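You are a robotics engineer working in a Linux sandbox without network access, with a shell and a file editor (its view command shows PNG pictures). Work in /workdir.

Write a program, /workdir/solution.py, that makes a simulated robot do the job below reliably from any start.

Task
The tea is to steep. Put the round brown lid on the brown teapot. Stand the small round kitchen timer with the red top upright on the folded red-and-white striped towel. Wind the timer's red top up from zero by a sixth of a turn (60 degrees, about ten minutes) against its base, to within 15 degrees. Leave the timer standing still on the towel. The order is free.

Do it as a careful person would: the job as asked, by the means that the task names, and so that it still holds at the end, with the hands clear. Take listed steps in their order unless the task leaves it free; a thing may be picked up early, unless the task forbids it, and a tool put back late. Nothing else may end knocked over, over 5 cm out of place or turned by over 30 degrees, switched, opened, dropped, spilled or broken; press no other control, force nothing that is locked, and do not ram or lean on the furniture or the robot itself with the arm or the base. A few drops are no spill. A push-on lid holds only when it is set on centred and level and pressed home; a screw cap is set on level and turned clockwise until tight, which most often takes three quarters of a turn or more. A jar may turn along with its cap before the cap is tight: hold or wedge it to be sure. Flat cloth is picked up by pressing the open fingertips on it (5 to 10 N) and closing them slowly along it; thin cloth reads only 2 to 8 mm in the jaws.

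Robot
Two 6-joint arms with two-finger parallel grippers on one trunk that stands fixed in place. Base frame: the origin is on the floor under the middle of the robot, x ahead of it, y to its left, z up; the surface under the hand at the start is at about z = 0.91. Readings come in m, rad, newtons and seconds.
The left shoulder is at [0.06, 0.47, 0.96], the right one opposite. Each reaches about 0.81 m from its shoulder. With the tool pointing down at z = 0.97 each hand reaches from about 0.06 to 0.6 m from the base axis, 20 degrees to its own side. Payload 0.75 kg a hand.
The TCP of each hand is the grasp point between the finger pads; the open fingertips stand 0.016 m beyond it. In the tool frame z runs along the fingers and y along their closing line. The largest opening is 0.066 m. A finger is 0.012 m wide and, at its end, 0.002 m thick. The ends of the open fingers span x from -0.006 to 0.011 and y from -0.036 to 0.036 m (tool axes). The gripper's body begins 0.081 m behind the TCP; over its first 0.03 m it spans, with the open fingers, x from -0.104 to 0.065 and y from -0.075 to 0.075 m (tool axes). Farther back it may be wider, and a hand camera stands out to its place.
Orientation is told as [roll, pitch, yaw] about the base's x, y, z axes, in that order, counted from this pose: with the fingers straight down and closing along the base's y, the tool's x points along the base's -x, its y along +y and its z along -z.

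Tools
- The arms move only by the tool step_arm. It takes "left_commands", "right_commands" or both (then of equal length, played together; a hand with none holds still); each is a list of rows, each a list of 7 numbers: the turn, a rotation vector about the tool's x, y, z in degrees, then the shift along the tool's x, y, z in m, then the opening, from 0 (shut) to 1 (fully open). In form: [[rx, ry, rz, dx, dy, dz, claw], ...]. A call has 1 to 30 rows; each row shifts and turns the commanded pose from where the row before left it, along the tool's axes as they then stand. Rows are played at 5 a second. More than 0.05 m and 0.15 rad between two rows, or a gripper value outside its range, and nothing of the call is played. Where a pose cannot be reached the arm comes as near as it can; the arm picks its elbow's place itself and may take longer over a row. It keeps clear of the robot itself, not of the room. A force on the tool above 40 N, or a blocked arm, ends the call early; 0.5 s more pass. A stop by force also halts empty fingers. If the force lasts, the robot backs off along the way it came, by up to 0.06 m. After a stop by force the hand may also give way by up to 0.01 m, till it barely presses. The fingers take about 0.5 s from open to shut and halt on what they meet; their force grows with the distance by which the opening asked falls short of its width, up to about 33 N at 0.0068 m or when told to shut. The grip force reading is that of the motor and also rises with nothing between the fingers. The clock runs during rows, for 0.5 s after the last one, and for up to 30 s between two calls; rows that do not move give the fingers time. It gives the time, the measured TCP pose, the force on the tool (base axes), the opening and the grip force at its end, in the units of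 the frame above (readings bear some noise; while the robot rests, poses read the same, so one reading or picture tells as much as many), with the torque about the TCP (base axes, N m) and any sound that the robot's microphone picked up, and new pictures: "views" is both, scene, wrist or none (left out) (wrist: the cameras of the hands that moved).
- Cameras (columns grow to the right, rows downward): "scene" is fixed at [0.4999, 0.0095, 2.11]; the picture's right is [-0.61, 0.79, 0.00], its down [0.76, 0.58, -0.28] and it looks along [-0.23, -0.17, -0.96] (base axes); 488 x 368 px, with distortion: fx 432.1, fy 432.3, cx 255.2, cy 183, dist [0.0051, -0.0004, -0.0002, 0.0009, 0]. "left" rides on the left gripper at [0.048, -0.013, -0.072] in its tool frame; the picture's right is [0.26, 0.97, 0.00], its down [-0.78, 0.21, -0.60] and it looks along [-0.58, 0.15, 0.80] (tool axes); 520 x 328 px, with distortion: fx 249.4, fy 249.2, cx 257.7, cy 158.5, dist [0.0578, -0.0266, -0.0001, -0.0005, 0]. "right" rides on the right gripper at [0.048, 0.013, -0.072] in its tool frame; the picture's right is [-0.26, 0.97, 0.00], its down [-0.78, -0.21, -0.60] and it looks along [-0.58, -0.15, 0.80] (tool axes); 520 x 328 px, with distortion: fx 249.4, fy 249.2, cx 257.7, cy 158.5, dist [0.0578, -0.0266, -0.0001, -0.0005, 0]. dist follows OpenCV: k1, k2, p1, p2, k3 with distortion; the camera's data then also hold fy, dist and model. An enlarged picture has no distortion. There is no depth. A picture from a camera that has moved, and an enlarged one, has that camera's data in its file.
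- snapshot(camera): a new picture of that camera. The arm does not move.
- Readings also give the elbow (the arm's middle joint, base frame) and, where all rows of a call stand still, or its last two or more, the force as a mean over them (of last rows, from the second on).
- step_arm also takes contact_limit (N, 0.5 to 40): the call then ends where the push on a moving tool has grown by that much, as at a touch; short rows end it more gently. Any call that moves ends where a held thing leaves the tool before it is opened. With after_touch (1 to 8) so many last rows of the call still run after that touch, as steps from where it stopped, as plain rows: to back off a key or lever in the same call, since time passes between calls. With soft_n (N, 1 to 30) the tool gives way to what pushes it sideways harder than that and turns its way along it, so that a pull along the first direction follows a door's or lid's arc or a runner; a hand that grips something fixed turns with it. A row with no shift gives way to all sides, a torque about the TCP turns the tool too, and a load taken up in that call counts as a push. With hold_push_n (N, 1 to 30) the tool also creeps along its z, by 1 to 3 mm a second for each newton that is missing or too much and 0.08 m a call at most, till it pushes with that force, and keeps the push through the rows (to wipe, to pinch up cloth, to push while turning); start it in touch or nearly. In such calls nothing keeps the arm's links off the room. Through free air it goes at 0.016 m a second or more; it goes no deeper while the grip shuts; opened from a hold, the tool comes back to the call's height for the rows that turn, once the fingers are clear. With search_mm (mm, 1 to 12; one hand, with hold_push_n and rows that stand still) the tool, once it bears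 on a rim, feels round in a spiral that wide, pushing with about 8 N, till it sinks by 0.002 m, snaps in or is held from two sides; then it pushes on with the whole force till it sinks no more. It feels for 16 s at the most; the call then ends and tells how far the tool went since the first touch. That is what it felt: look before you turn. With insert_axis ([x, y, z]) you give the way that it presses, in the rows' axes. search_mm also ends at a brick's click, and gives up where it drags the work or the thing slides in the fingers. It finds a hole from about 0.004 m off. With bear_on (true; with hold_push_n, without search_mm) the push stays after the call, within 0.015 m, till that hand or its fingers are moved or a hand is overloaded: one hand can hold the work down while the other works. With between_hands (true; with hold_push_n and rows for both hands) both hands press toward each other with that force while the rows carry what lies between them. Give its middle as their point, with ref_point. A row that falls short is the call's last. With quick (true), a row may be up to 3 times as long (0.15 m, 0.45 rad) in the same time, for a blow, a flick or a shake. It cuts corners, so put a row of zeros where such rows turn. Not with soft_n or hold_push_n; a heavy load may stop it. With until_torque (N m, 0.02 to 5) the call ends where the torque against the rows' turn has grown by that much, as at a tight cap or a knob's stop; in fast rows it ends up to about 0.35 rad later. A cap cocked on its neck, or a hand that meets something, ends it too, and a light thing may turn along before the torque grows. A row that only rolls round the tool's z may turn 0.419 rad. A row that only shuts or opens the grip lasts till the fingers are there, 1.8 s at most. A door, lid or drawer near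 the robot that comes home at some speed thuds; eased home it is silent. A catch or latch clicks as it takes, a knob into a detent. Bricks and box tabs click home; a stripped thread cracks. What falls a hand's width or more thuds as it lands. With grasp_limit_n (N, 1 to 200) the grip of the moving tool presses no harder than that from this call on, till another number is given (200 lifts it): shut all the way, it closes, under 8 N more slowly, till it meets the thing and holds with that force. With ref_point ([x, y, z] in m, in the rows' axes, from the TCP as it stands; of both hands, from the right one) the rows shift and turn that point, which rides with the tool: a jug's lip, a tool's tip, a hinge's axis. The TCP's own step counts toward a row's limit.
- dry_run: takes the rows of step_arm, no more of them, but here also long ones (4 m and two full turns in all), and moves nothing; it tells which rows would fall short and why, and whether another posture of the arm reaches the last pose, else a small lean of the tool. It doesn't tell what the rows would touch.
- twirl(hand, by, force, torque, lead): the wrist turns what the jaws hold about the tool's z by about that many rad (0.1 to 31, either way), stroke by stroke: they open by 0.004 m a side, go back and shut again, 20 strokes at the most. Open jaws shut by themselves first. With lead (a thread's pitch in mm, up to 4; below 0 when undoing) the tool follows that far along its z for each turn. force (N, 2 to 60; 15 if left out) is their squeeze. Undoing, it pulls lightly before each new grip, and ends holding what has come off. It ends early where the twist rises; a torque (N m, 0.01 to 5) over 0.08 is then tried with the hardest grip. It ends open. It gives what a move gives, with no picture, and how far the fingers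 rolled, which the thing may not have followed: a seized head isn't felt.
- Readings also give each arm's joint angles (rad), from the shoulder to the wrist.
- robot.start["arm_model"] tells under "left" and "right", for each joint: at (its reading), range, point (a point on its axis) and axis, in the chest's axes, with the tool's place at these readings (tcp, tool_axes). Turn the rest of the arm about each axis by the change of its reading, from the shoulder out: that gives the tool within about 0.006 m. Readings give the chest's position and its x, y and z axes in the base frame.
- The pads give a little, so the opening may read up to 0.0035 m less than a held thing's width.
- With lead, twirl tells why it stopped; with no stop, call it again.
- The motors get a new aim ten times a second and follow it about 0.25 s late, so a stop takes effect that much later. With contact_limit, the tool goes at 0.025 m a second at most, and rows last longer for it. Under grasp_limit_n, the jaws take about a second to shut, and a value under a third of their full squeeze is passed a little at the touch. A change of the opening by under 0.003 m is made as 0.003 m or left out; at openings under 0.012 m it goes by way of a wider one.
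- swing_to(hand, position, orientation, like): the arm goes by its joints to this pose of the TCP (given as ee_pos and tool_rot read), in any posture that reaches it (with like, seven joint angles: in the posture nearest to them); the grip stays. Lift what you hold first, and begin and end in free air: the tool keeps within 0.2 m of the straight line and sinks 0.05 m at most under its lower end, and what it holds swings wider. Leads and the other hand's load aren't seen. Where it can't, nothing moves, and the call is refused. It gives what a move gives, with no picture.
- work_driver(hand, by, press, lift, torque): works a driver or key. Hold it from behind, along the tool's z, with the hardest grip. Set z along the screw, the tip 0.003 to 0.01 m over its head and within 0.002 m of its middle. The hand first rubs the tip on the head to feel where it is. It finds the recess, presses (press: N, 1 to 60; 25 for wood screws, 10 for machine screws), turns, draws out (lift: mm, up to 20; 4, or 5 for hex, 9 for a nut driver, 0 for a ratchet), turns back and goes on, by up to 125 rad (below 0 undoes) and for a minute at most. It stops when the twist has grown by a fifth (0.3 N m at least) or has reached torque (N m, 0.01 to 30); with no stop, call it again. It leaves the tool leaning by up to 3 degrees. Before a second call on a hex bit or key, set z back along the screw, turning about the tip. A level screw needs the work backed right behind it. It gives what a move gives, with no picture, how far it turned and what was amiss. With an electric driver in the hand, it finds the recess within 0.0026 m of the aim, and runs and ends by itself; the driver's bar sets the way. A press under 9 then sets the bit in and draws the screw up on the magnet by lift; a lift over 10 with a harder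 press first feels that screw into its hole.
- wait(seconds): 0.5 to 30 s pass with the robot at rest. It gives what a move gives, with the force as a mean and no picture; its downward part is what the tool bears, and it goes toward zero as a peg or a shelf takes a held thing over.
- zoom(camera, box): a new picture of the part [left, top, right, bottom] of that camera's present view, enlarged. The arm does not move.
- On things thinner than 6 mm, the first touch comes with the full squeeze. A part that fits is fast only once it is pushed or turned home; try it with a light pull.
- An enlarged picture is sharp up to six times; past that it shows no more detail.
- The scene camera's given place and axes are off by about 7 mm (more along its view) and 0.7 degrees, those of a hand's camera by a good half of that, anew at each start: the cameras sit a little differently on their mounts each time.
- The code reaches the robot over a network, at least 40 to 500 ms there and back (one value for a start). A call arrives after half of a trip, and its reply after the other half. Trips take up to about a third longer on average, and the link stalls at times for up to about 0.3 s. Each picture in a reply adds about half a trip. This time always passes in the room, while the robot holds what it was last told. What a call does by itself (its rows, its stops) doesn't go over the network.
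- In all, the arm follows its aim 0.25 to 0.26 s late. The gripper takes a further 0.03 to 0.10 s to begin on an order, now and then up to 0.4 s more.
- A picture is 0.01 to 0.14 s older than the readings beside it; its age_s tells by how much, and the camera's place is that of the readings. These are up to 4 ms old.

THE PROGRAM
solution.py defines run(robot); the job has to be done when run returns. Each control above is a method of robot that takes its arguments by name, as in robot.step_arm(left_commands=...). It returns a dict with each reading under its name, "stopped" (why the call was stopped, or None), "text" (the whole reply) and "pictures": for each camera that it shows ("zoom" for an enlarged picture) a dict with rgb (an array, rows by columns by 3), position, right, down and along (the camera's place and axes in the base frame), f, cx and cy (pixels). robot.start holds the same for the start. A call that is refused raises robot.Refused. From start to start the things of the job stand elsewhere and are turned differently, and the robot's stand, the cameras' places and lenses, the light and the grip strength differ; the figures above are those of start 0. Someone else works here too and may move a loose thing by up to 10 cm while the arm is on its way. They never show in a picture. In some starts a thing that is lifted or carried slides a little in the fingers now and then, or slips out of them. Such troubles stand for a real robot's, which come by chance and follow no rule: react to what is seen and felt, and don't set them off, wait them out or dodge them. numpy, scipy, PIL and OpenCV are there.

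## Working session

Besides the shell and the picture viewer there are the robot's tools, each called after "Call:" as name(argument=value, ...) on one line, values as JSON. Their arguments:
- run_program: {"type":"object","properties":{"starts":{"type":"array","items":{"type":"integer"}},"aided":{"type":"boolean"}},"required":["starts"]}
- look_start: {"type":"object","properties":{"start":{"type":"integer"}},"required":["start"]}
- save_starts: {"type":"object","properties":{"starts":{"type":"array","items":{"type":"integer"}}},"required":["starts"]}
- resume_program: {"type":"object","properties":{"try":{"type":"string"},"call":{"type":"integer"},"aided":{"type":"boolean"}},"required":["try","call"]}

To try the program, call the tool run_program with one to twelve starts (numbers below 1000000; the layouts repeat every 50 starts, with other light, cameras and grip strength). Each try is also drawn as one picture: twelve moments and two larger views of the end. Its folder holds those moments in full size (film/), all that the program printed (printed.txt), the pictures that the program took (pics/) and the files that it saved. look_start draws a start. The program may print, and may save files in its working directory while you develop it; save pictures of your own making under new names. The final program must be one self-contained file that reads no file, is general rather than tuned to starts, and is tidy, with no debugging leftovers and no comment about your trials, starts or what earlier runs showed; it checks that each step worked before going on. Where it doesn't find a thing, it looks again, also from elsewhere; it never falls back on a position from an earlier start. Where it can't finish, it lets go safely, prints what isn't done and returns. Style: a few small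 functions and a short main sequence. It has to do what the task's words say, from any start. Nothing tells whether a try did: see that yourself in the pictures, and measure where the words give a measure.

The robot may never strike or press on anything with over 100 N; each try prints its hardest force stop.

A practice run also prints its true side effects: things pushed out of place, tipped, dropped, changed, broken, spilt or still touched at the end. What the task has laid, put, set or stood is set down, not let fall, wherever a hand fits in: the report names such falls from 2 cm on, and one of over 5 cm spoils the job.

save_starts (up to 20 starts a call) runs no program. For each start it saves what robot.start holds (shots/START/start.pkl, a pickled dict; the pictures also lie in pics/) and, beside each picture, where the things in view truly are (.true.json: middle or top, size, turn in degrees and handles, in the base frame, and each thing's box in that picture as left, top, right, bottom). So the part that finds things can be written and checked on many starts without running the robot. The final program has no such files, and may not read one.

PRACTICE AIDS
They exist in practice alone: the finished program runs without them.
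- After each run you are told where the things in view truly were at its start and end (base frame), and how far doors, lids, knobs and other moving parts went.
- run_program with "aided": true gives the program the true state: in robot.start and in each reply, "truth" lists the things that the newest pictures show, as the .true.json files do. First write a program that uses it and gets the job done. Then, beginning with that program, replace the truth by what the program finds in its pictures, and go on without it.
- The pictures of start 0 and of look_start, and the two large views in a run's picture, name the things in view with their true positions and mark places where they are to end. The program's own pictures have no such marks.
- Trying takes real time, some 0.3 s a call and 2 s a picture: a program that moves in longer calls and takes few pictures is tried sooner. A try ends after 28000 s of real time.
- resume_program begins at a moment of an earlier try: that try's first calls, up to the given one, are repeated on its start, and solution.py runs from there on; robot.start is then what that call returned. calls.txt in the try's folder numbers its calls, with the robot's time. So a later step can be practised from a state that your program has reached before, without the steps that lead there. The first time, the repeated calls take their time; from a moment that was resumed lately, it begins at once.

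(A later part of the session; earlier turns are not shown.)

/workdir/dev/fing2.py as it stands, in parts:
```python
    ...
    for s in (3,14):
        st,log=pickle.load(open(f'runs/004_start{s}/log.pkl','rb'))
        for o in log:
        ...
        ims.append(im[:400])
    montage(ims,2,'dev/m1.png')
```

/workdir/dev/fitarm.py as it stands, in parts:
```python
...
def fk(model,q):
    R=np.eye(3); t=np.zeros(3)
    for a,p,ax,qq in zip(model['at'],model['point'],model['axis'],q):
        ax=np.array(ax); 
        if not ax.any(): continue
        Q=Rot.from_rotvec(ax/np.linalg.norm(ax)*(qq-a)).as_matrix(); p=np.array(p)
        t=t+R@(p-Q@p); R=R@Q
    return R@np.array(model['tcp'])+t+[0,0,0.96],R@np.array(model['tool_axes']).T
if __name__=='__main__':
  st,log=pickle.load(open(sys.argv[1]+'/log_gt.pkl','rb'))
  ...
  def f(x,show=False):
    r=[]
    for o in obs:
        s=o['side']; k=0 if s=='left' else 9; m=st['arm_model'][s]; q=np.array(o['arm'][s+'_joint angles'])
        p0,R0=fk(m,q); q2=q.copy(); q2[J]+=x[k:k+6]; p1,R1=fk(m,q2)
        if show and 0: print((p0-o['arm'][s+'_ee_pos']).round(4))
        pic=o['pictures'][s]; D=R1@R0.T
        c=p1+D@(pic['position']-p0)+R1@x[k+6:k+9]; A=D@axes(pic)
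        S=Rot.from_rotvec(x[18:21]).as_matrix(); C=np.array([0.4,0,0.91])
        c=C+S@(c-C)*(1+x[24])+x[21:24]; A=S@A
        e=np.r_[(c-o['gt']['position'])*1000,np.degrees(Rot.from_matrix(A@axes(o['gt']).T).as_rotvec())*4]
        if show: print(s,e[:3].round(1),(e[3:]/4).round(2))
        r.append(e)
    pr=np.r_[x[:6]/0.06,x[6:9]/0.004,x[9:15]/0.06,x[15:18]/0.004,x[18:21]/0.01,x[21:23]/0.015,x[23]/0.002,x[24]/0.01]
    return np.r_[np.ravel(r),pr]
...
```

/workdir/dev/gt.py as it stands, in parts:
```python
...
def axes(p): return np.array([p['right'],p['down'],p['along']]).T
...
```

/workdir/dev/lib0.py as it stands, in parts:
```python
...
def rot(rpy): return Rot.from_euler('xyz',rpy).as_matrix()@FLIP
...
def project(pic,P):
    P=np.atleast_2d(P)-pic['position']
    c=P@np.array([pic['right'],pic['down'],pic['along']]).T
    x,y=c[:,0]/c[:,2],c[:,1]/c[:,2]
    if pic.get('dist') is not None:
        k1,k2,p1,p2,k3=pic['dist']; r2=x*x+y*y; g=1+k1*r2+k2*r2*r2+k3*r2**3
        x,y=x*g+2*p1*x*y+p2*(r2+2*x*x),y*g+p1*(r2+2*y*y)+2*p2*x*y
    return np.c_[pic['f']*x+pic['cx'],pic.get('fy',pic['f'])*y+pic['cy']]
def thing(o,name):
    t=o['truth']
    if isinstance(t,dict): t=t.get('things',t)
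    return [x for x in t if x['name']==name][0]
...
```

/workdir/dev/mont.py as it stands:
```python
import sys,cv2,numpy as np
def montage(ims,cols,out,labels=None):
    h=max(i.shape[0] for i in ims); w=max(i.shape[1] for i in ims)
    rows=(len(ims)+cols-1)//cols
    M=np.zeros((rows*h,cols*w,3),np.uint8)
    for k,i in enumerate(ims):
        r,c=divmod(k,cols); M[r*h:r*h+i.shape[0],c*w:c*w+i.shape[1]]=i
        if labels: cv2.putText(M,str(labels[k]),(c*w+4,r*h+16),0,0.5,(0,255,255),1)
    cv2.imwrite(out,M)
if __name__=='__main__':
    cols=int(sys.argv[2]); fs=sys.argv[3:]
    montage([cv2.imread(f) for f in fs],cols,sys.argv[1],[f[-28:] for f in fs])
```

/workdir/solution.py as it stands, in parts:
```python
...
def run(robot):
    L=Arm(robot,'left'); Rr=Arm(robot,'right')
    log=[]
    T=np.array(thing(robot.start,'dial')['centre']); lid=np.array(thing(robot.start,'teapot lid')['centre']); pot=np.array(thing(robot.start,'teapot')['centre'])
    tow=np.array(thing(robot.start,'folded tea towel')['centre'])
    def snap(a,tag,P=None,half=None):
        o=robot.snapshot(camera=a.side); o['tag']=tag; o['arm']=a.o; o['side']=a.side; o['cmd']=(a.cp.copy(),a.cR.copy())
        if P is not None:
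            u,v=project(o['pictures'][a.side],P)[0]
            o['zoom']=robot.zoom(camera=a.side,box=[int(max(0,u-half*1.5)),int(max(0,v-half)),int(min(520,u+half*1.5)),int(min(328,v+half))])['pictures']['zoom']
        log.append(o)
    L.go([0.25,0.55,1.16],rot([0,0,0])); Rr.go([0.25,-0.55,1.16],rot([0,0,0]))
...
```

```bash
cd /workdir; cat > dev/prof.py <<'E'
import sys; sys.path.insert(0,'dev')
from fitarm import *
from mont import montage
from scipy.ndimage import map_coordinates
CAL={3:dict(left=[0.07,0.28,-0.23,0.39,0.14,3.46,-6.5,0.8,6.5],right=[-1.47,0.38,-0.47,3.62,1.08,-1.07,-3.9,-4.2,5.4]),
     14:dict(left=[-1.42,-1.18,0.53,5.32,-2.15,0.39,-2.1,-2.6,5.7],right=[-0.02,-0.35,0.53,0.38,-2.29,2.89,-0.6,3.4,4.3])}
def views(tag,name):
    out=[]
    for s in (3,14):
        st,log=pickle.load(open(f'runs/004_start{s}/log.pkl','rb'))
        for o in log:
            if o['tag']!=tag: continue
            side=o['side']; c=np.array(CAL[s][side]); m=st['arm_model'][side]; q=np.array(o['arm'][side+'_joint angles'])
            p0,R0=fk(m,q); q[[0,1,3,4,5,6]]+=np.radians(c[:6]); p1,R1=fk(m,q); D=R1@R0.T
            pic=dict(o['pictures'][side]); pic['position']=p1+D@(pic['position']-p0)+R1@c[6:]/1000
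            pic['right'],pic['down'],pic['along']=(D@axes(pic)).T
            t=thing(o,name); out.append(dict(pic=pic,foot=np.r_[t['centre'][:2],0.91]+([0,0.004*np.sin(np.radians(t['yaw'])),0] if name=='teapot' else 0),s=s))
    return out
PHI=np.linspace(0,2*np.pi,240,endpoint=False); DIRS=np.c_[np.cos(PHI[::3]),np.sin(PHI[::3])]
def ringpts(r): r=np.array(r); return np.stack([np.outer(r[:,0],np.cos(PHI)),np.outer(r[:,0],np.sin(PHI)),np.outer(r[:,1],np.ones_like(PHI))],-1).reshape(-1,3)
def place(v,x,P): return v['foot']+x[:3]+Rot.from_rotvec([x[3],x[4],0]).apply(P)
def edges(pic,uv,n,reach,kind):
    im=cv2.GaussianBlur(pic['rgb'].astype(np.float32),(0,0),0.7)
    w=np.median(im[im.min(2)>110],0); im=im*200/w
    s=np.arange(-reach-2,reach+2.01,0.5); P=uv[:,None]+s[None,:,None]*n[:,None]
    v=np.stack([map_coordinates(im[...,c],[P[...,1],P[...,0]],order=1,cval=np.nan) for c in range(3)],-1)
    I,O=v[:,:-8],v[:,8:]
    red=lambda c:(c[...,0]>1.7*c[...,1])&(c[...,0]>30); brown=lambda c:(c[...,0]>1.5*c[...,2])&(c[...,0]>25)&(c[...,1]>1.1*c[...,2])
    ch=dict(red=1,brown=2,mouth=0)[kind]
    g=v[:,5:-3,ch]-v[:,3:-5,ch]
    gate=dict(red=red(I)&~red(O),brown=brown(I)&~brown(O),mouth=brown(O)&(I[...,0]<0.7*O[...,0]))[kind]
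    g=np.nan_to_num(g); k=(g*gate)[:,1:-1].argmax(1)+1; i=np.arange(len(k))
    a,b,c=g[i,k-1],g[i,k],g[i,k+1]
    d=s[k+4]+0.5*np.clip(0.5*(a-c)/np.minimum(a-2*b+c,-1e-6),-1,1)
    return uv+d[:,None]*n,(b>6)&gate[i,k]
def calib(V,parts,m,free,reaches,pri=0.003,sp=0.002,sa=0.008):
    X=np.zeros((len(V),5)); m0=m.copy()
    for reach in reaches:
        for v,x in zip(V,X):
            v['parts']=[]
            for kind,rings in parts(m):
                uv=project(v['pic'],place(v,x,ringpts(rings))); idx=(uv@DIRS.T).argmax(0)
                e,ok=edges(v['pic'],uv[idx],DIRS,reach,kind); v['parts'].append((idx[ok],e[ok],DIRS[ok]))
        def res(v,m,x): return np.concatenate([((project(v['pic'],place(v,x,ringpts(r)[idx]))-e)*n).sum(1) for (k,r),(idx,e,n) in zip(parts(m),v['parts'])])
        fs=max(0.4,reach/4); nf=len(m)
        def f(z):
            mm=z[:nf] if reach<=free else m; X=z[nf:].reshape(-1,5); r=np.concatenate([res(v,mm,x) for v,x in zip(V,X)])
            return np.r_[np.sign(r)*np.sqrt(np.log1p((r/fs)**2)),(X/[sp,sp,sp/2,sa,sa]).ravel(),(z[:nf]-m0)/pri]
        s=least_squares(f,np.r_[m,X.ravel()],x_scale=1e-3,max_nfev=6); X=s.x[nf:].reshape(-1,5)
        if reach<=free: m=s.x[:nf]
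    print((m*1000).round(1))
    ims=[]
    for v,x in zip(V,X):
        r=res(v,m,x); print(v['s'],(x[:3]*1000).round(1),np.degrees(x[3:]).round(2),len(r),np.median(np.abs(r)).round(2))
        im=v['pic']['rgb'][...,::-1].copy()
        for (k,rr),(idx,e,n) in zip(parts(m),v['parts']):
            uv=project(v['pic'],place(v,x,ringpts(rr)))
            for u,w in uv[(uv@DIRS.T).argmax(0)]: cv2.circle(im,(int(u+.5),int(w+.5)),1,(0,255,0),-1)
        ims.append(im)
    montage(ims[:12],4,'dev/m1.png'); return m
if __name__=='__main__':
  w=sys.argv[1]
  if w=='timer':
    calib(views('timer','dial'),lambda m:[('red',[[0.031,m[0]],[m[1],m[2]],[m[3],m[4]],[m[5],m[6]]])],np.array([0.049,0.0305,0.054,0.028,0.057,0.0185,0.061]),6,[20,10,6,4,3,3,2,2])
  if w=='lid':
    calib(views('lid','teapot lid'),lambda m:[('brown',[[0.043,m[0]],[m[1],m[2]],[0.035,m[3]],[0.025,m[4]],[0.015,m[5]],[0.008,m[6]]]),('brown',[[m[7],m[8]],[m[9],m[10]],[m[11],0.04]])],np.array([0.009,0.042,0.011,0.015,0.019,0.022,0.0235,0.0095,0.034,0.008,0.038,0.004]),6,[20,10,6,4,3,3,2,2])
  if w=='pot':
    Z=np.array([0.012,0.025,0.04,0.055,0.07,0.085,0.1])
    calib(views('pot','teapot'),lambda m:[('brown',np.c_[m[:7],Z]),('brown',[[m[7],m[8]],[m[9],0.119]]),('mouth',[[m[10],m[11]]])],np.array([0.052,0.062,0.068,0.07,0.068,0.063,0.053,0.044,0.116,0.041,0.036,0.117]),6,[20,10,6,4,3,3,2,2])
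E
python3 dev/prof.py timer; python3 dev/prof.py lid; python3 dev/prof.py pot
```

```text
[49.7 29.  56.2 28.2 57.8 20.1 61.6]
3 [ 3.3 -2.2 -1.4] [-0.05  0.19] 80 0.12
3 [ 3.  -1.9 -1.3] [-0.02  0.22] 80 0.09
3 [ 2.2 -1.5 -0.6] [ 0.03 -0.16] 80 0.18
3 [ 2.3 -1.3 -0.3] [ 0.26 -0.35] 80 0.18
3 [ 2.4 -1.7 -0.2] [ 0.05 -0.24] 80 0.14
3 [ 1.4 -2.1  0.1] [0.34 0.18] 78 0.16
3 [ 2.2 -1.8 -0.1] [-0.   -0.32] 78 0.15
3 [ 1.1 -1.2  0.1] [-0.34  0.32] 80 0.21
3 [ 0.3 -1.8  0.3] [-0.37  0.02] 80 0.17
3 [ 1.1 -1.2 -0. ] [-0.28  0.19] 80 0.12
3 [ 1.6 -1.4  0.2] [0.07 0.52] 80 0.12
3 [1.3 0.1 0.4] [0.43 0.82] 76 0.11
14 [ 4.  -3.2 -1.5] [0.26 0.23] 80 0.11
14 [ 4.4 -3.  -1.4] [0.2  0.14] 80 0.09
14 [ 4.4 -3.4  0.1] [0.28 0.  ] 80 0.16
14 [ 4.7 -3.6  0.6] [ 0.36 -0.38] 80 0.2
14 [ 5.1 -4.5  1. ] [ 0.06 -0.06] 79 0.1
14 [ 5.1 -5.6  1.4] [0.21 0.03] 78 0.11
14 [ 5.  -4.5  0.9] [ 0.05 -0.15] 79 0.09
14 [ 3.4 -3.3  0.7] [0.09 0.06] 80 0.14
14 [ 1.1 -4.4  0.7] [-0.23  0.31] 80 0.11
14 [ 3.4 -3.5  0.7] [0.05 0.15] 80 0.13
14 [ 6.2 -3.8 -0.3] [0.17 0.23] 80 0.14
14 [ 7.9 -3.7  0.2] [0.49 0.61] 80 0.13
[ 5.9 43.   7.1 11.9 17.6 22.  21.9  8.5 29.9  8.7 36.1 -0.5]
3 [-0.2  0.4  1. ] [ 0.16 -0.18] 80 0.07
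3 [-0.1 -0.6  1.4] [ 0.1  -0.16] 78 0.08
3 [-0.3 -0.5  1.2] [ 0.15 -0.21] 112 0.14
3 [-1.2 -0.6  0.1] [ 0.   -0.11] 116 0.1
3 [-0.7 -0.7 -0.2] [ 0.12 -0.1 ] 114 0.13
3 [-0.8 -1.1 -2. ] [ 0.   -0.27] 91 0.09
14 [ 6.1 -2.5 -0.5] [0.2 0.1] 80 0.08
14 [ 5.4 -1.9  0.6] [ 0.11 -0.31] 117 0.19
14 [ 6.4 -1.7 -0.1] [0.05 0.  ] 137 0.18
14 [ 7.2 -2.6 -2.3] [-0.1   0.02] 134 0.31
14 [ 7.1 -3.4 -2.3] [-0.15 -0.04] 138 0.29
14 [ 6.  -2.6 -5. ] [-0.21  0.08] 103 0.14
[ 52.   62.   66.7  72.4  68.   63.   59.1  42.6 114.   30.6  38.8 113.5]
3 [-1.  -0.7  1.1] [ 0.21 -0.41] 118 0.21
3 [-0.1 -1.5  0. ] [ 0.23 -0.36] 58 0.27
3 [-1.3 -2.7  0.6] [-0.35 -0.01] 119 0.22
3 [ 0.1 -2.1  0.3] [ 0.18 -0.51] 73 0.22
3 [ 0.9 -1.6 -0.8] [ 0.3  -0.05] 36 0.25
3 [ 0.2 -3.4 -0.9] [ 0.22 -0.24] 66 0.15
14 [ 6.2 -0.3  0.9] [0.46 0.37] 120 0.26
14 [ 6.3 -0.6  1.9] [ 0.33 -0.17] 61 0.26
14 [ 5.2 -1.4  1. ] [-0.08  0.59] 125 0.29
14 [ 7.1 -0.6  1.5] [ 0.35 -0.15] 84 0.18
14 [ 6.6 -0.9  2.4] [ 0.04 -0.04] 33 0.28
14 [ 6.1 -1.1 -0.7] [-0.02  0.35] 85 0.25
```

View /workdir/dev/m1.png

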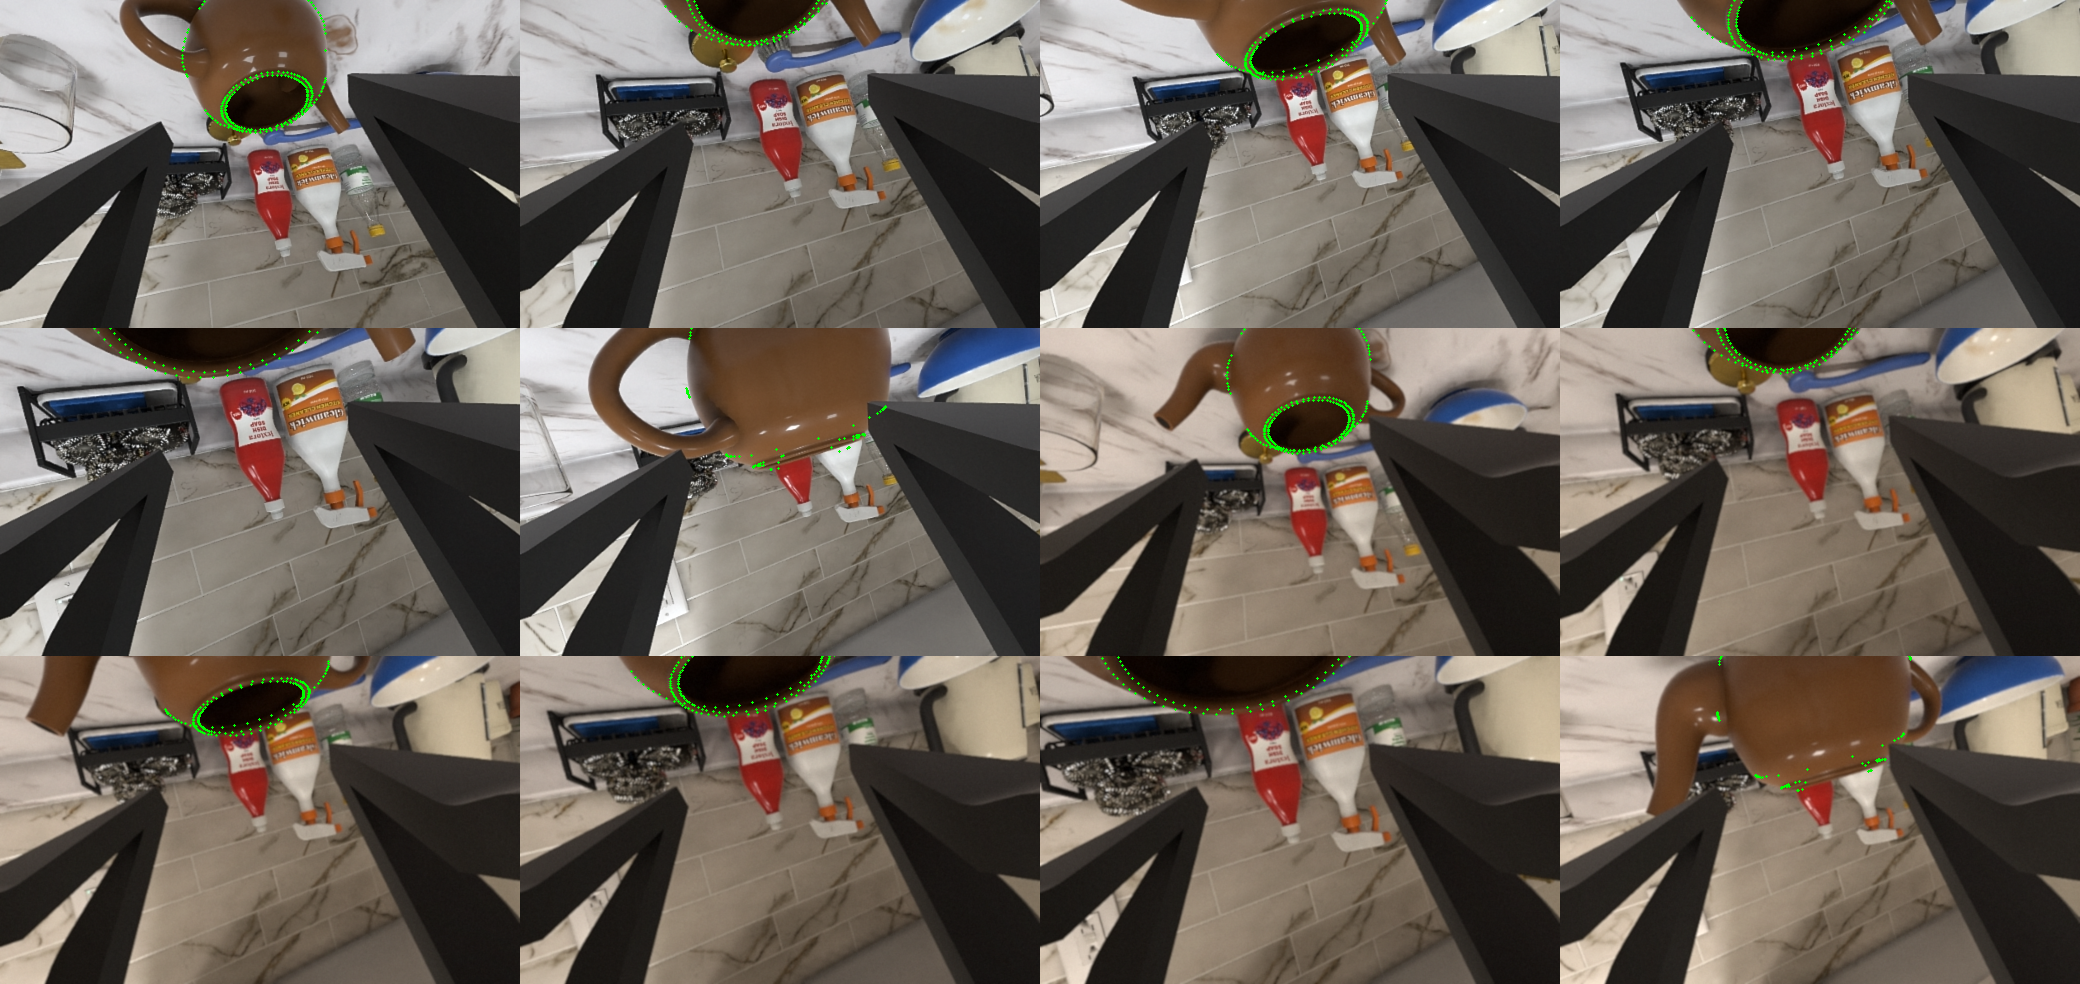

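```bash
cd /workdir; cat > dev/chk.py <<'E'
import sys; sys.path.insert(0,'dev')
from fitarm import *
for s in (3,14):
    st,log=pickle.load(open(f'runs/004_start{s}/log.pkl','rb'))
    for side in ('left','right'):
        E=[];C=[]
        for o in log[1:]:
            if o['side']!=side: continue
            p,R=fk(st['arm_model'][side],o['arm'][side+'_joint angles'])
            E.append(np.r_[(p-o['arm'][side+'_ee_pos'])*1000,np.degrees(Rot.from_matrix(R@rot(o['arm'][side+'_tool_rot']).T).as_rotvec())])
            C.append(R.T@(o['pictures'][side]['position']-p)*1000)
        print(s,side,np.mean(E,0).round(2),np.std(E,0).round(2),np.mean(C,0).round(1),np.std(C,0).round(2))
for s in range(6):
    st=pickle.load(open(f'shots/{s}/start.pkl','rb')); m=st['arm_model']['right']; P=np.array(m['point'])
    print(np.linalg.norm(P[3]-P[1]).round(4),np.linalg.norm(P[5]-P[3]).round(4),np.linalg.norm(m['tcp']-P[5]).round(4),st['chest position'])
E
python3 dev/chk.py
```

```text
3 left [-0.09 -0.05  0.18 -0.   -0.02  0.  ] [0.21 0.31 0.19 0.05 0.05 0.06] [ 47.6 -12.8 -72.4] [0.4  0.36 0.43]
3 right [-0.05  0.08 -0.01  0.01  0.01 -0.02] [0.18 0.23 0.38 0.05 0.06 0.06] [ 47.4  12.9 -72.9] [0.3  0.25 0.32]
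14 left [ 0.01  0.06  0.02  0.01  0.01 -0.01] [0.3  0.25 0.33 0.05 0.04 0.06] [ 48.8 -12.9 -72.8] [0.38 0.41 0.3 ]
14 right [ 0.   -0.09 -0.05  0.02  0.04 -0.01] [0.19 0.28 0.4  0.05 0.07 0.05] [ 47.9  12.6 -73.4] [0.46 0.2  0.32]
0.3058 0.3001 0.1998 [-0.0, -0.0, 0.9602]
0.3058 0.3 0.1998 [0.0, -0.0001, 0.9599]
0.3058 0.3 0.1997 [-0.0001, -0.0, 0.9599]
0.3059 0.2999 0.1998 [0.0, 0.0002, 0.96]
0.3059 0.3 0.1997 [-0.0, -0.0, 0.9599]
0.3059 0.3 0.1997 [-0.0002, -0.0, 0.96]
```

```bash
cd /workdir; cat > dev/core.py <<'E'
import cv2
import numpy as np
from numpy.linalg import inv, norm
from scipy.ndimage import map_coordinates
from scipy.optimize import least_squares

COUNTER = 0.91
UP = np.array([0.0, 0.0, 1.0])
JOINTS = [0, 1, 3, 4, 5, 6]


def frame(turn=(0, 0, 0), shift=(0, 0, 0)):
    pose = np.eye(4)
    pose[:3, :3], pose[:3, 3] = cv2.Rodrigues(np.array(turn, float))[0], shift
    return pose


def apply(pose, points):
    return points @ pose[:3, :3].T + pose[:3, 3]


def twist(pose):
    return np.r_[Rotation.from_matrix(pose[:3, :3]).as_rotvec(), pose[:3, 3]]
from scipy.spatial.transform import Rotation


class Arm:
    def __init__(self, robot, side):
        self.robot, self.side = robot, side
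        model = robot.start["arm_model"][side]
        chest = np.array(robot.start["chest position"])
        self.zero = np.array(model["at"])[JOINTS]
        self.pivots = np.array(model["point"])[JOINTS] + chest
        self.axes = np.array(model["axis"])[JOINTS]
        self.axes /= norm(self.axes, axis=1, keepdims=True)
        self.rest = frame(Rotation.from_matrix(np.transpose(model["tool_axes"])).as_rotvec(), model["tcp"] + chest)
        self.bias = np.zeros(6)
        self.opening = 1.0
        self.read(robot.start)
        self.aim = self.joints.copy()

    def read(self, reply):
        self.reply = reply
        self.joints = np.array(reply[self.side + "_joint angles"])[JOINTS]
        self.gap = reply[self.side + "_finger_gap"]

    def forward(self, joints):
        pose = np.eye(4)
        for angle, axis, pivot in zip(joints - self.zero, self.axes, self.pivots):
            step = frame(angle * axis)
            step[:3, 3] = pivot - step[:3, :3] @ pivot
            pose = pose @ step
        return pose @ self.rest

    def pose_for(self, place):
        x, y, z, lean, roll = place
        heading = np.arctan2(y - self.pivots[1, 1], x - self.pivots[1, 0])
        return frame(heading * UP, (x, y, z)) @ frame((0, np.pi - lean, 0)) @ frame(roll * UP)

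    def solve(self, place, joints):
        goal, joints, free = inv(self.pose_for(place)), joints.copy(), [0, 1, 2, 4, 5]
        joints[3] = 0
        miss = lambda q: twist(goal @ self.forward(q)) * [0.2, 0.2, 0.2, 1, 1, 1]
        for _ in range(4):
            now = miss(joints)
            slope = np.transpose([(miss(joints + 1e-4 * np.eye(6)[j]) - now) / 1e-4 for j in free])
            joints[free] -= np.linalg.solve(slope.T @ slope + 1e-5 * np.eye(5), slope.T @ now)
        return joints

    def play(self, path, **options):
        poses = [self.forward(q) for q in [self.aim, *path]]
        steps = [twist(inv(a) @ b) for a, b in zip(poses, poses[1:])]
        rows = [[*np.degrees(s[:3]).tolist(), *s[3:].tolist(), self.opening] for s in steps]
        for first in range(0, len(rows), 30):
            self.read(self.robot.step_arm(**{self.side + "_commands": rows[first:first + 30]}, **options))
        self.aim = path[-1].copy()
E
cat dev/core.py > solution.py; cat >> solution.py <<'E'
import pickle
def run(robot):
    out=open('out.txt','w')
    for side,base in (('left',[0.36,0.25,1.08,0,0]),('right',[0.56,-0.2,1.12,0.9,0])):
        a=Arm(robot,side); base=np.array(base)
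        def show(tag):
            e=(a.forward(a.joints)[:3,3]-a.forward(a.aim)[:3,3])*1000
            print(f"{tag:14} t={a.reply['time']:.1f} pos",((a.forward(a.joints)[:3,3]-base[:3])*1000).round(1),'lag',e.round(1),'dq',((a.joints-a.aim)*1000).round(0),'F',a.reply[side+'_wrist_force'],a.reply['stopped'] or '',file=out)
        q=a.aim
        for _ in range(4): q=a.solve(base,q)
        a.play(list(np.linspace(a.aim,q,17)[1:])); show('arrive')
        for _ in range(2): a.play([a.aim]*3); show('hold')
        def to(d,n=1): 
            q=a.solve(base+np.r_[np.array(d)/1000,0,0],a.aim); a.play(list(np.linspace(a.aim,q,n+1)[1:])); show(str(d))
        for z in (-3,-6,-9,-12,-15,-18,-15,-12,-9,-6,-3,0): to([0,0,z])
        for x in (-3,-6,-9,-12,-9,-6,-3,0): to([x,0,0])
        for amp in (0.02,0.012):
            to([0,0,30],3); to([0,0,0],3)
            q=a.aim.copy(); a.play([q+amp*k*np.array([1,1,1,1,1,1]) for k in (1,-0.85,0.7,-0.55,0.4,-0.25,0.1,0)]); show('dither')
            to([0,0,-30],3); to([0,0,0],3)
            q=a.aim.copy(); a.play([q+amp*k*np.array([1,1,1,1,1,1]) for k in (1,1,-0.8,-0.8,0.6,0.6,-0.4,-0.4,0.2,0.2,0)]); show('dither2')
        for d in ([0,0,20],[0,0,-10],[15,0,0],[0,15,0]):
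            to(d,3); goal=a.aim.copy()
            for i in range(4):
                a.play([a.aim+(goal-a.joints)]); show('  fix')
        q=a.aim
        for _ in range(4): q=a.solve([0.3,0.47*(1 if side=='left' else -1),1.16,0,0],q)
        a.play(list(np.linspace(a.aim,q,17)[1:]))
E
```

```text
(no output)
```

Call:
run_program(starts=[3])

```text
start 3: the program crashed; ended at 95 s after 82 calls; force stops 0; side effects: none; picture: runs/005_start3/film.png
truly, at the start (base frame, m): teapot lid middle [0.397, -0.11, 0.93], turned -63.0 degrees; teapot middle [0.62, -0.16, 0.969], turned -109.0 degrees; kitchen timer middle [0.413, 0.343, 0.927], turned -75.0 degrees; folded tea towel middle [0.441, 0.101, 0.918], turned -83.0 degrees; dial middle [0.413, 0.343, 0.958], turned to 0.0 degrees (shut 0.0, open 355.0); measuring jug middle [0.575, 0.335, 0.982], turned -130.0 degrees
truly, at the end (base frame, m): teapot lid middle [0.397, -0.11, 0.93], turned -63.0 degrees; teapot middle [0.62, -0.16, 0.969], turned -109.0 degrees; kitchen timer middle [0.413, 0.343, 0.927], turned -75.0 degrees; folded tea towel middle [0.441, 0.101, 0.918], turned -83.0 degrees; dial middle [0.413, 0.343, 0.958], turned to 0.0 degrees (shut 0.0, open 355.0); tumbler middle [0.7, -0.38, 0.956], turned -90.0 degrees; mug middle [0.4, 0.631, 0.965], turned -90.0 degrees; sink stopper middle [0.785, -0.15, 0.938], turned -90.0 degrees; measuring jug middle [0.575, 0.335, 0.982], turned -130.0 degrees; dish brush middle [0.8, 0.03, 0.93], turned -84.0 degrees; steel scourer middle [0.92, -0.243, 1.01]; steel scourer middle [0.919, -0.192, 0.97]; steel scourer middle [0.92, -0.272, 0.97]; sponge caddy middle [0.92, -0.227, 0.954], turned -90.0 degrees; blue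 scouring pad middle [0.917, -0.243, 0.925]; drip tray middle [0.917, -0.227, 0.92], turned -90.0 degrees
truly, parts that move: dial turns from 0 (shut) to 355 (open) degrees: 0 at the start, 0 to 0 on the way, 0 at the end; kettle switch turns from 0 (shut) to 14 (open) degrees: 0 at the start, 0 to 0 on the way, 0 at the end
Traceback (most recent call last):
  File "solution.py", line 95, in run
    q=a.aim.copy(); a.play([q+amp*k*np.array([1,1,1,1,1,1]) for k in (1,-0.85,0.7,-0.55,0.4,-0.25,0.1,0)]); show('dither')
                    ~~~~~~^^^^^^^^^^^^^^^^^^^^^^^^^^^^^^^^^^^^^^^^^^^^^^^^^^^^^^^^^^^^^^^^^^^^^^^^^^^^^^^^
  File "solution.py", line 75, in play
    self.read(self.robot.step_arm(**{self.side + "_commands": rows[first:first + 30]}, **options))
              ~~~~~~~~~~~~~~~~~~~^^^^^^^^^^^^^^^^^^^^^^^^^^^^^^^^^^^^^^^^^^^^^^^^^^^^^^^^^^^^^^^^
Refused: row 2 steps farther than a row can; nothing moved
```

```bash
cd /workdir; cat $(ls -d runs/*|tail -1)/out.txt | sed 's/  */ /g'
```

```text
arrive t=3.9 pos [ 0.1 -1. 5.6] lag [ 0.1 -1. 5.6] dq [ 1. -3. -15. 2. 8. 6.] F [1.7, -2.3, 7.3] 
hold t=5.1 pos [ 0.5 -0.4 3.5] lag [ 0.5 -0.4 3.5] dq [-1. -3. -8. 2. 2. 1.] F [1.2, -2.0, 6.1] 
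hold t=6.4 pos [ 0.5 -0.4 3.5] lag [ 0.5 -0.4 3.5] dq [-1. -3. -8. 2. 2. 1.] F [1.4, -1.5, 4.8] 
[0, 0, -3] t=7.3 pos [ 0.6 -0.5 1.5] lag [ 0.6 -0.5 4.5] dq [ -1. -3. -11. 2. 5. 1.] F [3.8, -2.6, 7.4] 
[0, 0, -6] t=8.2 pos [ 1.3 -0. -2.1] lag [ 1.3 -0. 3.9] dq [ -3. -2. -10. 2. 3. 1.] F [3.4, -3.1, 8.0] 
[0, 0, -9] t=9.1 pos [ 0.7 0.4 -7.2] lag [0.7 0.4 1.8] dq [-3. -2. -4. 2. 1. 1.] F [5.7, -4.5, 7.4] 
[0, 0, -12] t=10.0 pos [ 0.8 0.3 -9.9] lag [0.8 0.3 2.1] dq [-3. -1. -5. 2. 2. 1.] F [5.7, -5.5, 8.0] 
[0, 0, -15] t=10.9 pos [ 1.2 0. -12.9] lag [1.2 0. 2.1] dq [-3. -1. -6. 2. 0. 1.] F [5.4, -4.0, 7.3] 
[0, 0, -18] t=11.8 pos [ 1. 0.2 -15.6] lag [1. 0.2 2.4] dq [-3. -1. -7. 2. 3. 1.] F [5.0, -4.0, 7.3] 
[0, 0, -15] t=12.7 pos [ 1. 0.2 -15.6] lag [ 1. 0.2 -0.6] dq [-3. -1. 3. 2. -7. 1.] F [-1.9, 0.8, -1.8] 
[0, 0, -12] t=13.6 pos [ 0. 0.7 -14.1] lag [ 0. 0.7 -2.1] dq [-3. -1. 9. 3. -7. 1.] F [-8.4, 6.6, -8.3] 
[0, 0, -9] t=14.4 pos [ -0.2 0.8 -12.6] lag [-0.2 0.8 -3.6] dq [ -3. -2. 14. 3. -11. 1.] F [-8.1, 6.0, -8.9] 
[0, 0, -6] t=15.3 pos [ 0.2 0.6 -8.6] lag [ 0.2 0.6 -2.6] dq [-3. -0. 9. 3. -7. 1.] F [-9.8, 5.8, -8.4] 
[0, 0, -3] t=16.3 pos [ 0.1 0.6 -6.5] lag [ 0.1 0.6 -3.5] dq [ -3. -1. 13. 3. -10. 1.] F [-7.8, 6.2, -9.0] 
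[0, 0, 0] t=17.2 pos [-0.1 0.8 -2.3] lag [-0.1 0.8 -2.3] dq [-3. -1. 9. 3. -6. 1.] F [-9.6, 6.8, -9.1] 
[-3, 0, 0] t=18.1 pos [-1. -0.4 -2.3] lag [ 2. -0.4 -2.3] dq [-4. 7. -1. 3. -4. -1.] F [8.0, -5.2, 6.0] 
[-6, 0, 0] t=19.0 pos [-2.8 -1.4 -3.8] lag [ 3.2 -1.4 -3.8] dq [-4. 15. -6. 3. -3. 1.] F [11.7, -8.5, 5.3] 
[-9, 0, 0] t=19.9 pos [-5.2 -2. -4.8] lag [ 3.8 -2. -4.8] dq [ -4. 21. -10. 3. 0. -1.] F [12.8, -8.1, 4.2] 
[-12, 0, 0] t=20.7 pos [-9.2 -0.8 -6.6] lag [ 2.8 -0.8 -6.6] dq [-5. 20. -3. 3. 1. -1.] F [14.1, -10.0, 7.8] 
[-9, 0, 0] t=21.6 pos [-9.5 -0.5 -7.2] lag [-0.5 -0.5 -7.2] dq [ 0. 12. 9. 3. -1. -1.] F [2.9, -2.6, -1.4] 
[-6, 0, 0] t=22.5 pos [-8. -0.7 -5.1] lag [-2. -0.7 -5.1] dq [ 3. 4. 12. 3. -3. -2.] F [-7.1, 3.9, -7.8] 
[-3, 0, 0] t=23.4 pos [-5. 0. -1.5] lag [-2. 0. -1.5] dq [ 3. -4. 10. 0. -3. -2.] F [-10.6, 7.1, -9.6] 
[0, 0, 0] t=24.2 pos [-2.7 1.1 0.6] lag [-2.7 1.1 0.6] dq [ 2. -12. 13. 0. -5. -2.] F [-11.5, 8.1, -8.9] 
[0, 0, 30] t=25.5 pos [-2. 2. 30.5] lag [-2. 2. 0.5] dq [ -1. -15. 17. 0. -10. -2.] F [-13.5, 8.1, -10.6] 
[0, 0, 0] t=26.8 pos [0.2 0.3 1.3] lag [0.2 0.3 1.3] dq [-1. -1. -3. 0. 2. -2.] F [4.9, -4.1, 7.0] 
dither t=29.1 pos [ 0.9 0.9 -1.2] lag [ 0.9 0.9 -1.2] dq [-5. 4. -1. 3. 2. -4.] F [-1.5, 1.8, -2.8] 
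[0, 0, -30] t=30.4 pos [ 0.9 0.3 -29.9] lag [0.9 0.3 0.1] dq [-3. 6. -8. 2. 8. -4.] F [7.6, -4.5, 6.6] 
[0, 0, 0] t=31.6 pos [-0.8 0.6 -4.7] lag [-0.8 0.6 -4.7] dq [-1. 4. 11. 2. -3. -4.] F [-6.4, 4.6, -9.5] 
dither2 t=34.6 pos [ 1.6 -0.1 0.3] lag [ 1.6 -0.1 0.3] dq [ -5. 9. -12. 5. 9. -8.] F [2.0, -0.8, 1.1] 
[0, 0, 30] t=35.8 pos [ 0.1 1. 31. ] lag [0.1 1. 1. ] dq [-5. -3. 0. 5. 0. -8.] F [-11.4, 9.2, -10.6] 
[0, 0, 0] t=37.1 pos [ 1.3 -0.8 -1.7] lag [ 1.3 -0.8 -1.7] dq [-3. 11. -8. 5. 6. -6.] F [8.9, -6.8, 7.3] 
dither t=39.4 pos [ 0.8 0.1 -3.3] lag [ 0.8 0.1 -3.3] dq [-3. 9. 0. 3. 2. -4.] F [2.7, -1.8, -1.8] 
[0, 0, -30] t=40.8 pos [ 1.4 -0.4 -31.8] lag [ 1.4 -0.4 -1.8] dq [-3. 11. -8. 3. 6. -6.] F [8.5, -5.9, 6.1] 
[0, 0, 0] t=42.1 pos [-0.5 0.5 -8.1] lag [-0.5 0.5 -8.1] dq [-3. 9. 16. 5. -6. -6.] F [-2.6, 2.1, -8.6] 
dither2 t=45.0 pos [ 0.2 1.4 -4.4] lag [ 0.2 1.4 -4.4] dq [-5. 7. 6. 3. 2. -8.] F [-3.1, 2.4, -5.5] 
[0, 0, 20] t=46.2 pos [ 0.1 0.6 19.2] lag [ 0.1 0.6 -0.8] dq [-3. -1. 4. 3. -2. -8.] F [-9.9, 7.6, -9.6] 
 fix t=47.1 pos [ 0.3 0.4 19.8] lag [ 0.4 1.1 -1. ] dq [-6. -2. 6. 6. -5. -7.] F [-8.9, 7.1, -10.2] 
 fix t=48.0 pos [-0.7 0.4 20.1] lag [-0.3 1.5 -0.9] dq [-4. -3. 7. 3. -2. -3.] F [-8.7, 6.7, -10.5] 
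 fix t=48.9 pos [-0.4 -0.8 21.9] lag [-0.7 0.7 0.9] dq [-0. -4. 2. 0. 0. 3.] F [-11.3, 8.5, -10.0] 
 fix t=49.8 pos [ 0.1 -0.5 21.1] lag [-0.6 0.2 2.1] dq [ 2. -4. -2. -2. 3. 1.] F [-11.7, 6.9, -8.3] 
[0, 0, -10] t=51.0 pos [ 0.9 -1.5 -10.2] lag [ 0.9 -1.5 -0.2] dq [ 2. 11. -12. 0. 9. -4.] F [7.9, -5.9, 7.2] 
 fix t=51.9 pos [ 1. -0. -14.3] lag [ 1.8 -1.6 -4.5] dq [-1. 19. -9. 3. 7. -6.] F [12.8, -9.1, 6.5] 
 fix t=52.8 pos [ 0.2 -0.2 -13. ] lag [ 2.1 -1.7 -7.4] dq [-2. 23. -3. 5. 2. -5.] F [13.8, -8.8, 6.3] 
 fix t=53.7 pos [ -0.7 -0.4 -12.2] lag [ 1.4 -2.2 -9.7] dq [-1. 24. 2. 7. -0. -4.] F [2.9, -1.0, -8.5] 
 fix t=54.6 pos [ -0.4 0.3 -11.3] lag [ 1.1 -1.9 -11. ] dq [-0. 25. 6. 5. -1. -3.] F [0.3, -0.9, -8.7] 
[15, 0, 0] t=55.9 pos [13.5 1. 0.5] lag [-1.5 1. 0.5] dq [ 1. -11. 12. -2. -8. -4.] F [-13.0, 9.0, -9.6] 
 fix t=56.8 pos [15.4 0.4 0.3] lag [-1.1 1.4 0.9] dq [ -2. -11. 12. 1. -8. -8.] F [-13.3, 8.5, -9.7] 
 fix t=57.7 pos [15.4 0.4 -0.2] lag [-0.7 1.8 0.7] dq [ -6. -10. 11. 6. -7. -12.] F [-13.2, 9.4, -9.4] 
 fix t=58.6 pos [15.2 0.3 0.2] lag [-0.4 2.1 0.9] dq [-7. -7. 5. 6. -1. -6.] F [-9.6, 8.0, -6.6] 
 fix t=59.4 pos [15.4 -1.2 0.2] lag [-0. 0.9 1.2] dq [-4. -3. 0. 4. 1. 0.] F [-0.6, 2.3, 3.0] 
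[0, 15, 0] t=60.7 pos [ 2.8 13.5 -6.4] lag [ 2.8 -1.5 -6.4] dq [ 0. 24. -8. -2. 5. -2.] F [14.5, -10.7, 8.9] 
 fix t=61.6 pos [-0.2 15.1 -0.1] lag [ 2.8 -1.5 -6.5] dq [-3. 20. -3. 3. -0. -4.] F [13.9, -11.1, 7.5] 
 fix t=62.5 pos [-1. 14.9 -0.4] lag [ 1.7 -1.6 -6.9] dq [-2. 17. 3. 6. -4. -5.] F [2.2, -0.2, -5.2] 
 fix t=63.4 pos [-1.9 15.5 0.6] lag [-0.2 -1.1 -6.3] dq [-2. 11. 8. 9. -3. -6.] F [-3.6, 2.8, -9.8] 
 fix t=64.2 pos [-1.1 16.1 1.2] lag [-1.3 0.1 -5.1] dq [-2. 5. 11. 7. -1. -3.] F [-4.3, 3.2, -6.1] 
arrive t=72.2 pos [ 3.3 -0.3 -14.1] lag [ 3.3 -0.3 -14.1] dq [-8. 23. 1. 21. 5. -8.] F [16.4, 8.8, 3.3] 
hold t=73.5 pos [ 3.8 -1.3 -14.1] lag [ 3.8 -1.3 -14.1] dq [-10. 23. 1. 21. 5. -9.] F [11.9, 6.7, 0.9] 
hold t=74.8 pos [ 3.5 -1.5 -13.4] lag [ 3.5 -1.5 -13.4] dq [-10. 21. 2. 21. 5. -9.] F [11.0, 5.9, -0.2] 
[0, 0, -3] t=75.7 pos [ 3.8 -1.3 -13.6] lag [ 3.8 -1.3 -10.6] dq [-10. 21. -6. 21. 10. -9.] F [16.4, 7.0, 5.6] 
[0, 0, -6] t=76.6 pos [ 3.6 -1.7 -17.5] lag [ 3.6 -1.7 -11.5] dq [-10. 21. -4. 19. 10. -9.] F [17.0, 8.5, 5.0] 
[0, 0, -9] t=77.5 pos [ 3.6 -2. -20.2] lag [ 3.6 -2. -11.2] dq [-10. 20. -5. 17. 11. -9.] F [16.8, 7.5, 5.5] 
[0, 0, -12] t=78.3 pos [ 3.4 -2.1 -22.3] lag [ 3.4 -2.1 -10.3] dq [-10. 18. -2. 17. 7. -9.] F [16.4, 7.6, 4.6] 
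[0, 0, -15] t=79.2 pos [ 3.4 -2.2 -24.9] lag [ 3.4 -2.2 -9.9] dq [-10. 18. -2. 17. 7. -9.] F [14.9, 6.9, 5.9] 
[0, 0, -18] t=80.1 pos [ 2.6 -1.4 -28. ] lag [ 2.6 -1.4 -10. ] dq [-8. 17. -2. 17. 7. -8.] F [13.4, 7.2, 5.9] 
[0, 0, -15] t=81.0 pos [ 2.7 -1.5 -28. ] lag [ 2.7 -1.5 -13. ] dq [-8. 18. 8. 16. -2. -8.] F [9.2, 3.3, -1.8] 
[0, 0, -12] t=81.9 pos [ 1.9 -1.9 -29.1] lag [ 1.9 -1.9 -17.1] dq [-8. 18. 17. 16. -5. -8.] F [-2.8, -2.1, -7.8] 
[0, 0, -9] t=82.7 pos [ 1.8 -1.9 -24.3] lag [ 1.8 -1.9 -15.3] dq [-8. 16. 14. 16. -3. -9.] F [-1.1, -1.8, -9.3] 
[0, 0, -6] t=83.6 pos [ 1.9 -1.8 -21.6] lag [ 1.9 -1.8 -15.6] dq [-8. 17. 15. 16. -4. -9.] F [-2.7, 0.1, -8.7] 
[0, 0, -3] t=84.5 pos [ 2. -1.6 -18.6] lag [ 2. -1.6 -15.6] dq [-8. 17. 15. 17. -4. -9.] F [-2.2, -0.1, -8.3] 
[0, 0, 0] t=85.4 pos [ 2.4 -1.4 -13.5] lag [ 2.4 -1.4 -13.5] dq [-8. 17. 9. 16. 0. -8.] F [-2.6, -2.3, -8.3] 
[-3, 0, 0] t=86.3 pos [ 1.7 -0.7 -14.5] lag [ 4.7 -0.7 -14.5] dq [-7. 26. -2. 10. 3. -4.] F [18.5, 9.4, 4.9] 
[-6, 0, 0] t=87.2 pos [ -1.8 -0.6 -14.2] lag [ 4.2 -0.6 -14.2] dq [-10. 25. -2. 24. 7. -13.] F [18.3, 10.1, 6.3] 
[-9, 0, 0] t=88.0 pos [ -4.4 -1.7 -13.5] lag [ 4.6 -1.7 -13.5] dq [-12. 24. -3. 26. 7. -13.] F [18.4, 9.2, 5.8] 
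[-12, 0, 0] t=88.9 pos [ -7.4 -1.5 -13.1] lag [ 4.6 -1.5 -13.1] dq [-11. 25. -4. 21. 8. -9.] F [17.4, 8.5, 5.9] 
[-9, 0, 0] t=89.8 pos [ -7.4 -1.5 -13.1] lag [ 1.6 -1.5 -13.1] dq [-8. 15. 8. 21. 5. -9.] F [0.3, 0.0, -4.1] 
[-6, 0, 0] t=90.7 pos [-6. -1.6 -9. ] lag [ 0. -1.6 -9. ] dq [ -8. 6. 12. 24. 2. -13.] F [-7.6, -2.9, -7.2] 
[-3, 0, 0] t=91.6 pos [-4.8 -1.7 -5.9] lag [-1.8 -1.7 -5.9] dq [ -7. -3. 17. 28. -2. -16.] F [-11.5, -5.2, -6.9] 
[0, 0, 0] t=92.5 pos [-2.9 -2.9 -1.8] lag [-2.9 -2.9 -1.8] dq [ -6. -12. 21. 17. -5. -6.] F [-12.8, -7.9, -6.6] 
[0, 0, 30] t=93.9 pos [-2.1 -2.3 30.5] lag [-2.1 -2.3 0.5] dq [ -6. -12. 17. 16. -8. -6.] F [-16.7, -8.1, -9.9] 
[0, 0, 0] t=95.2 pos [-0. -1.3 4.8] lag [-0. -1.3 4.8] dq [ -6. -3. -10. 17. 11. -6.] F [2.3, 1.4, 6.3] 
```

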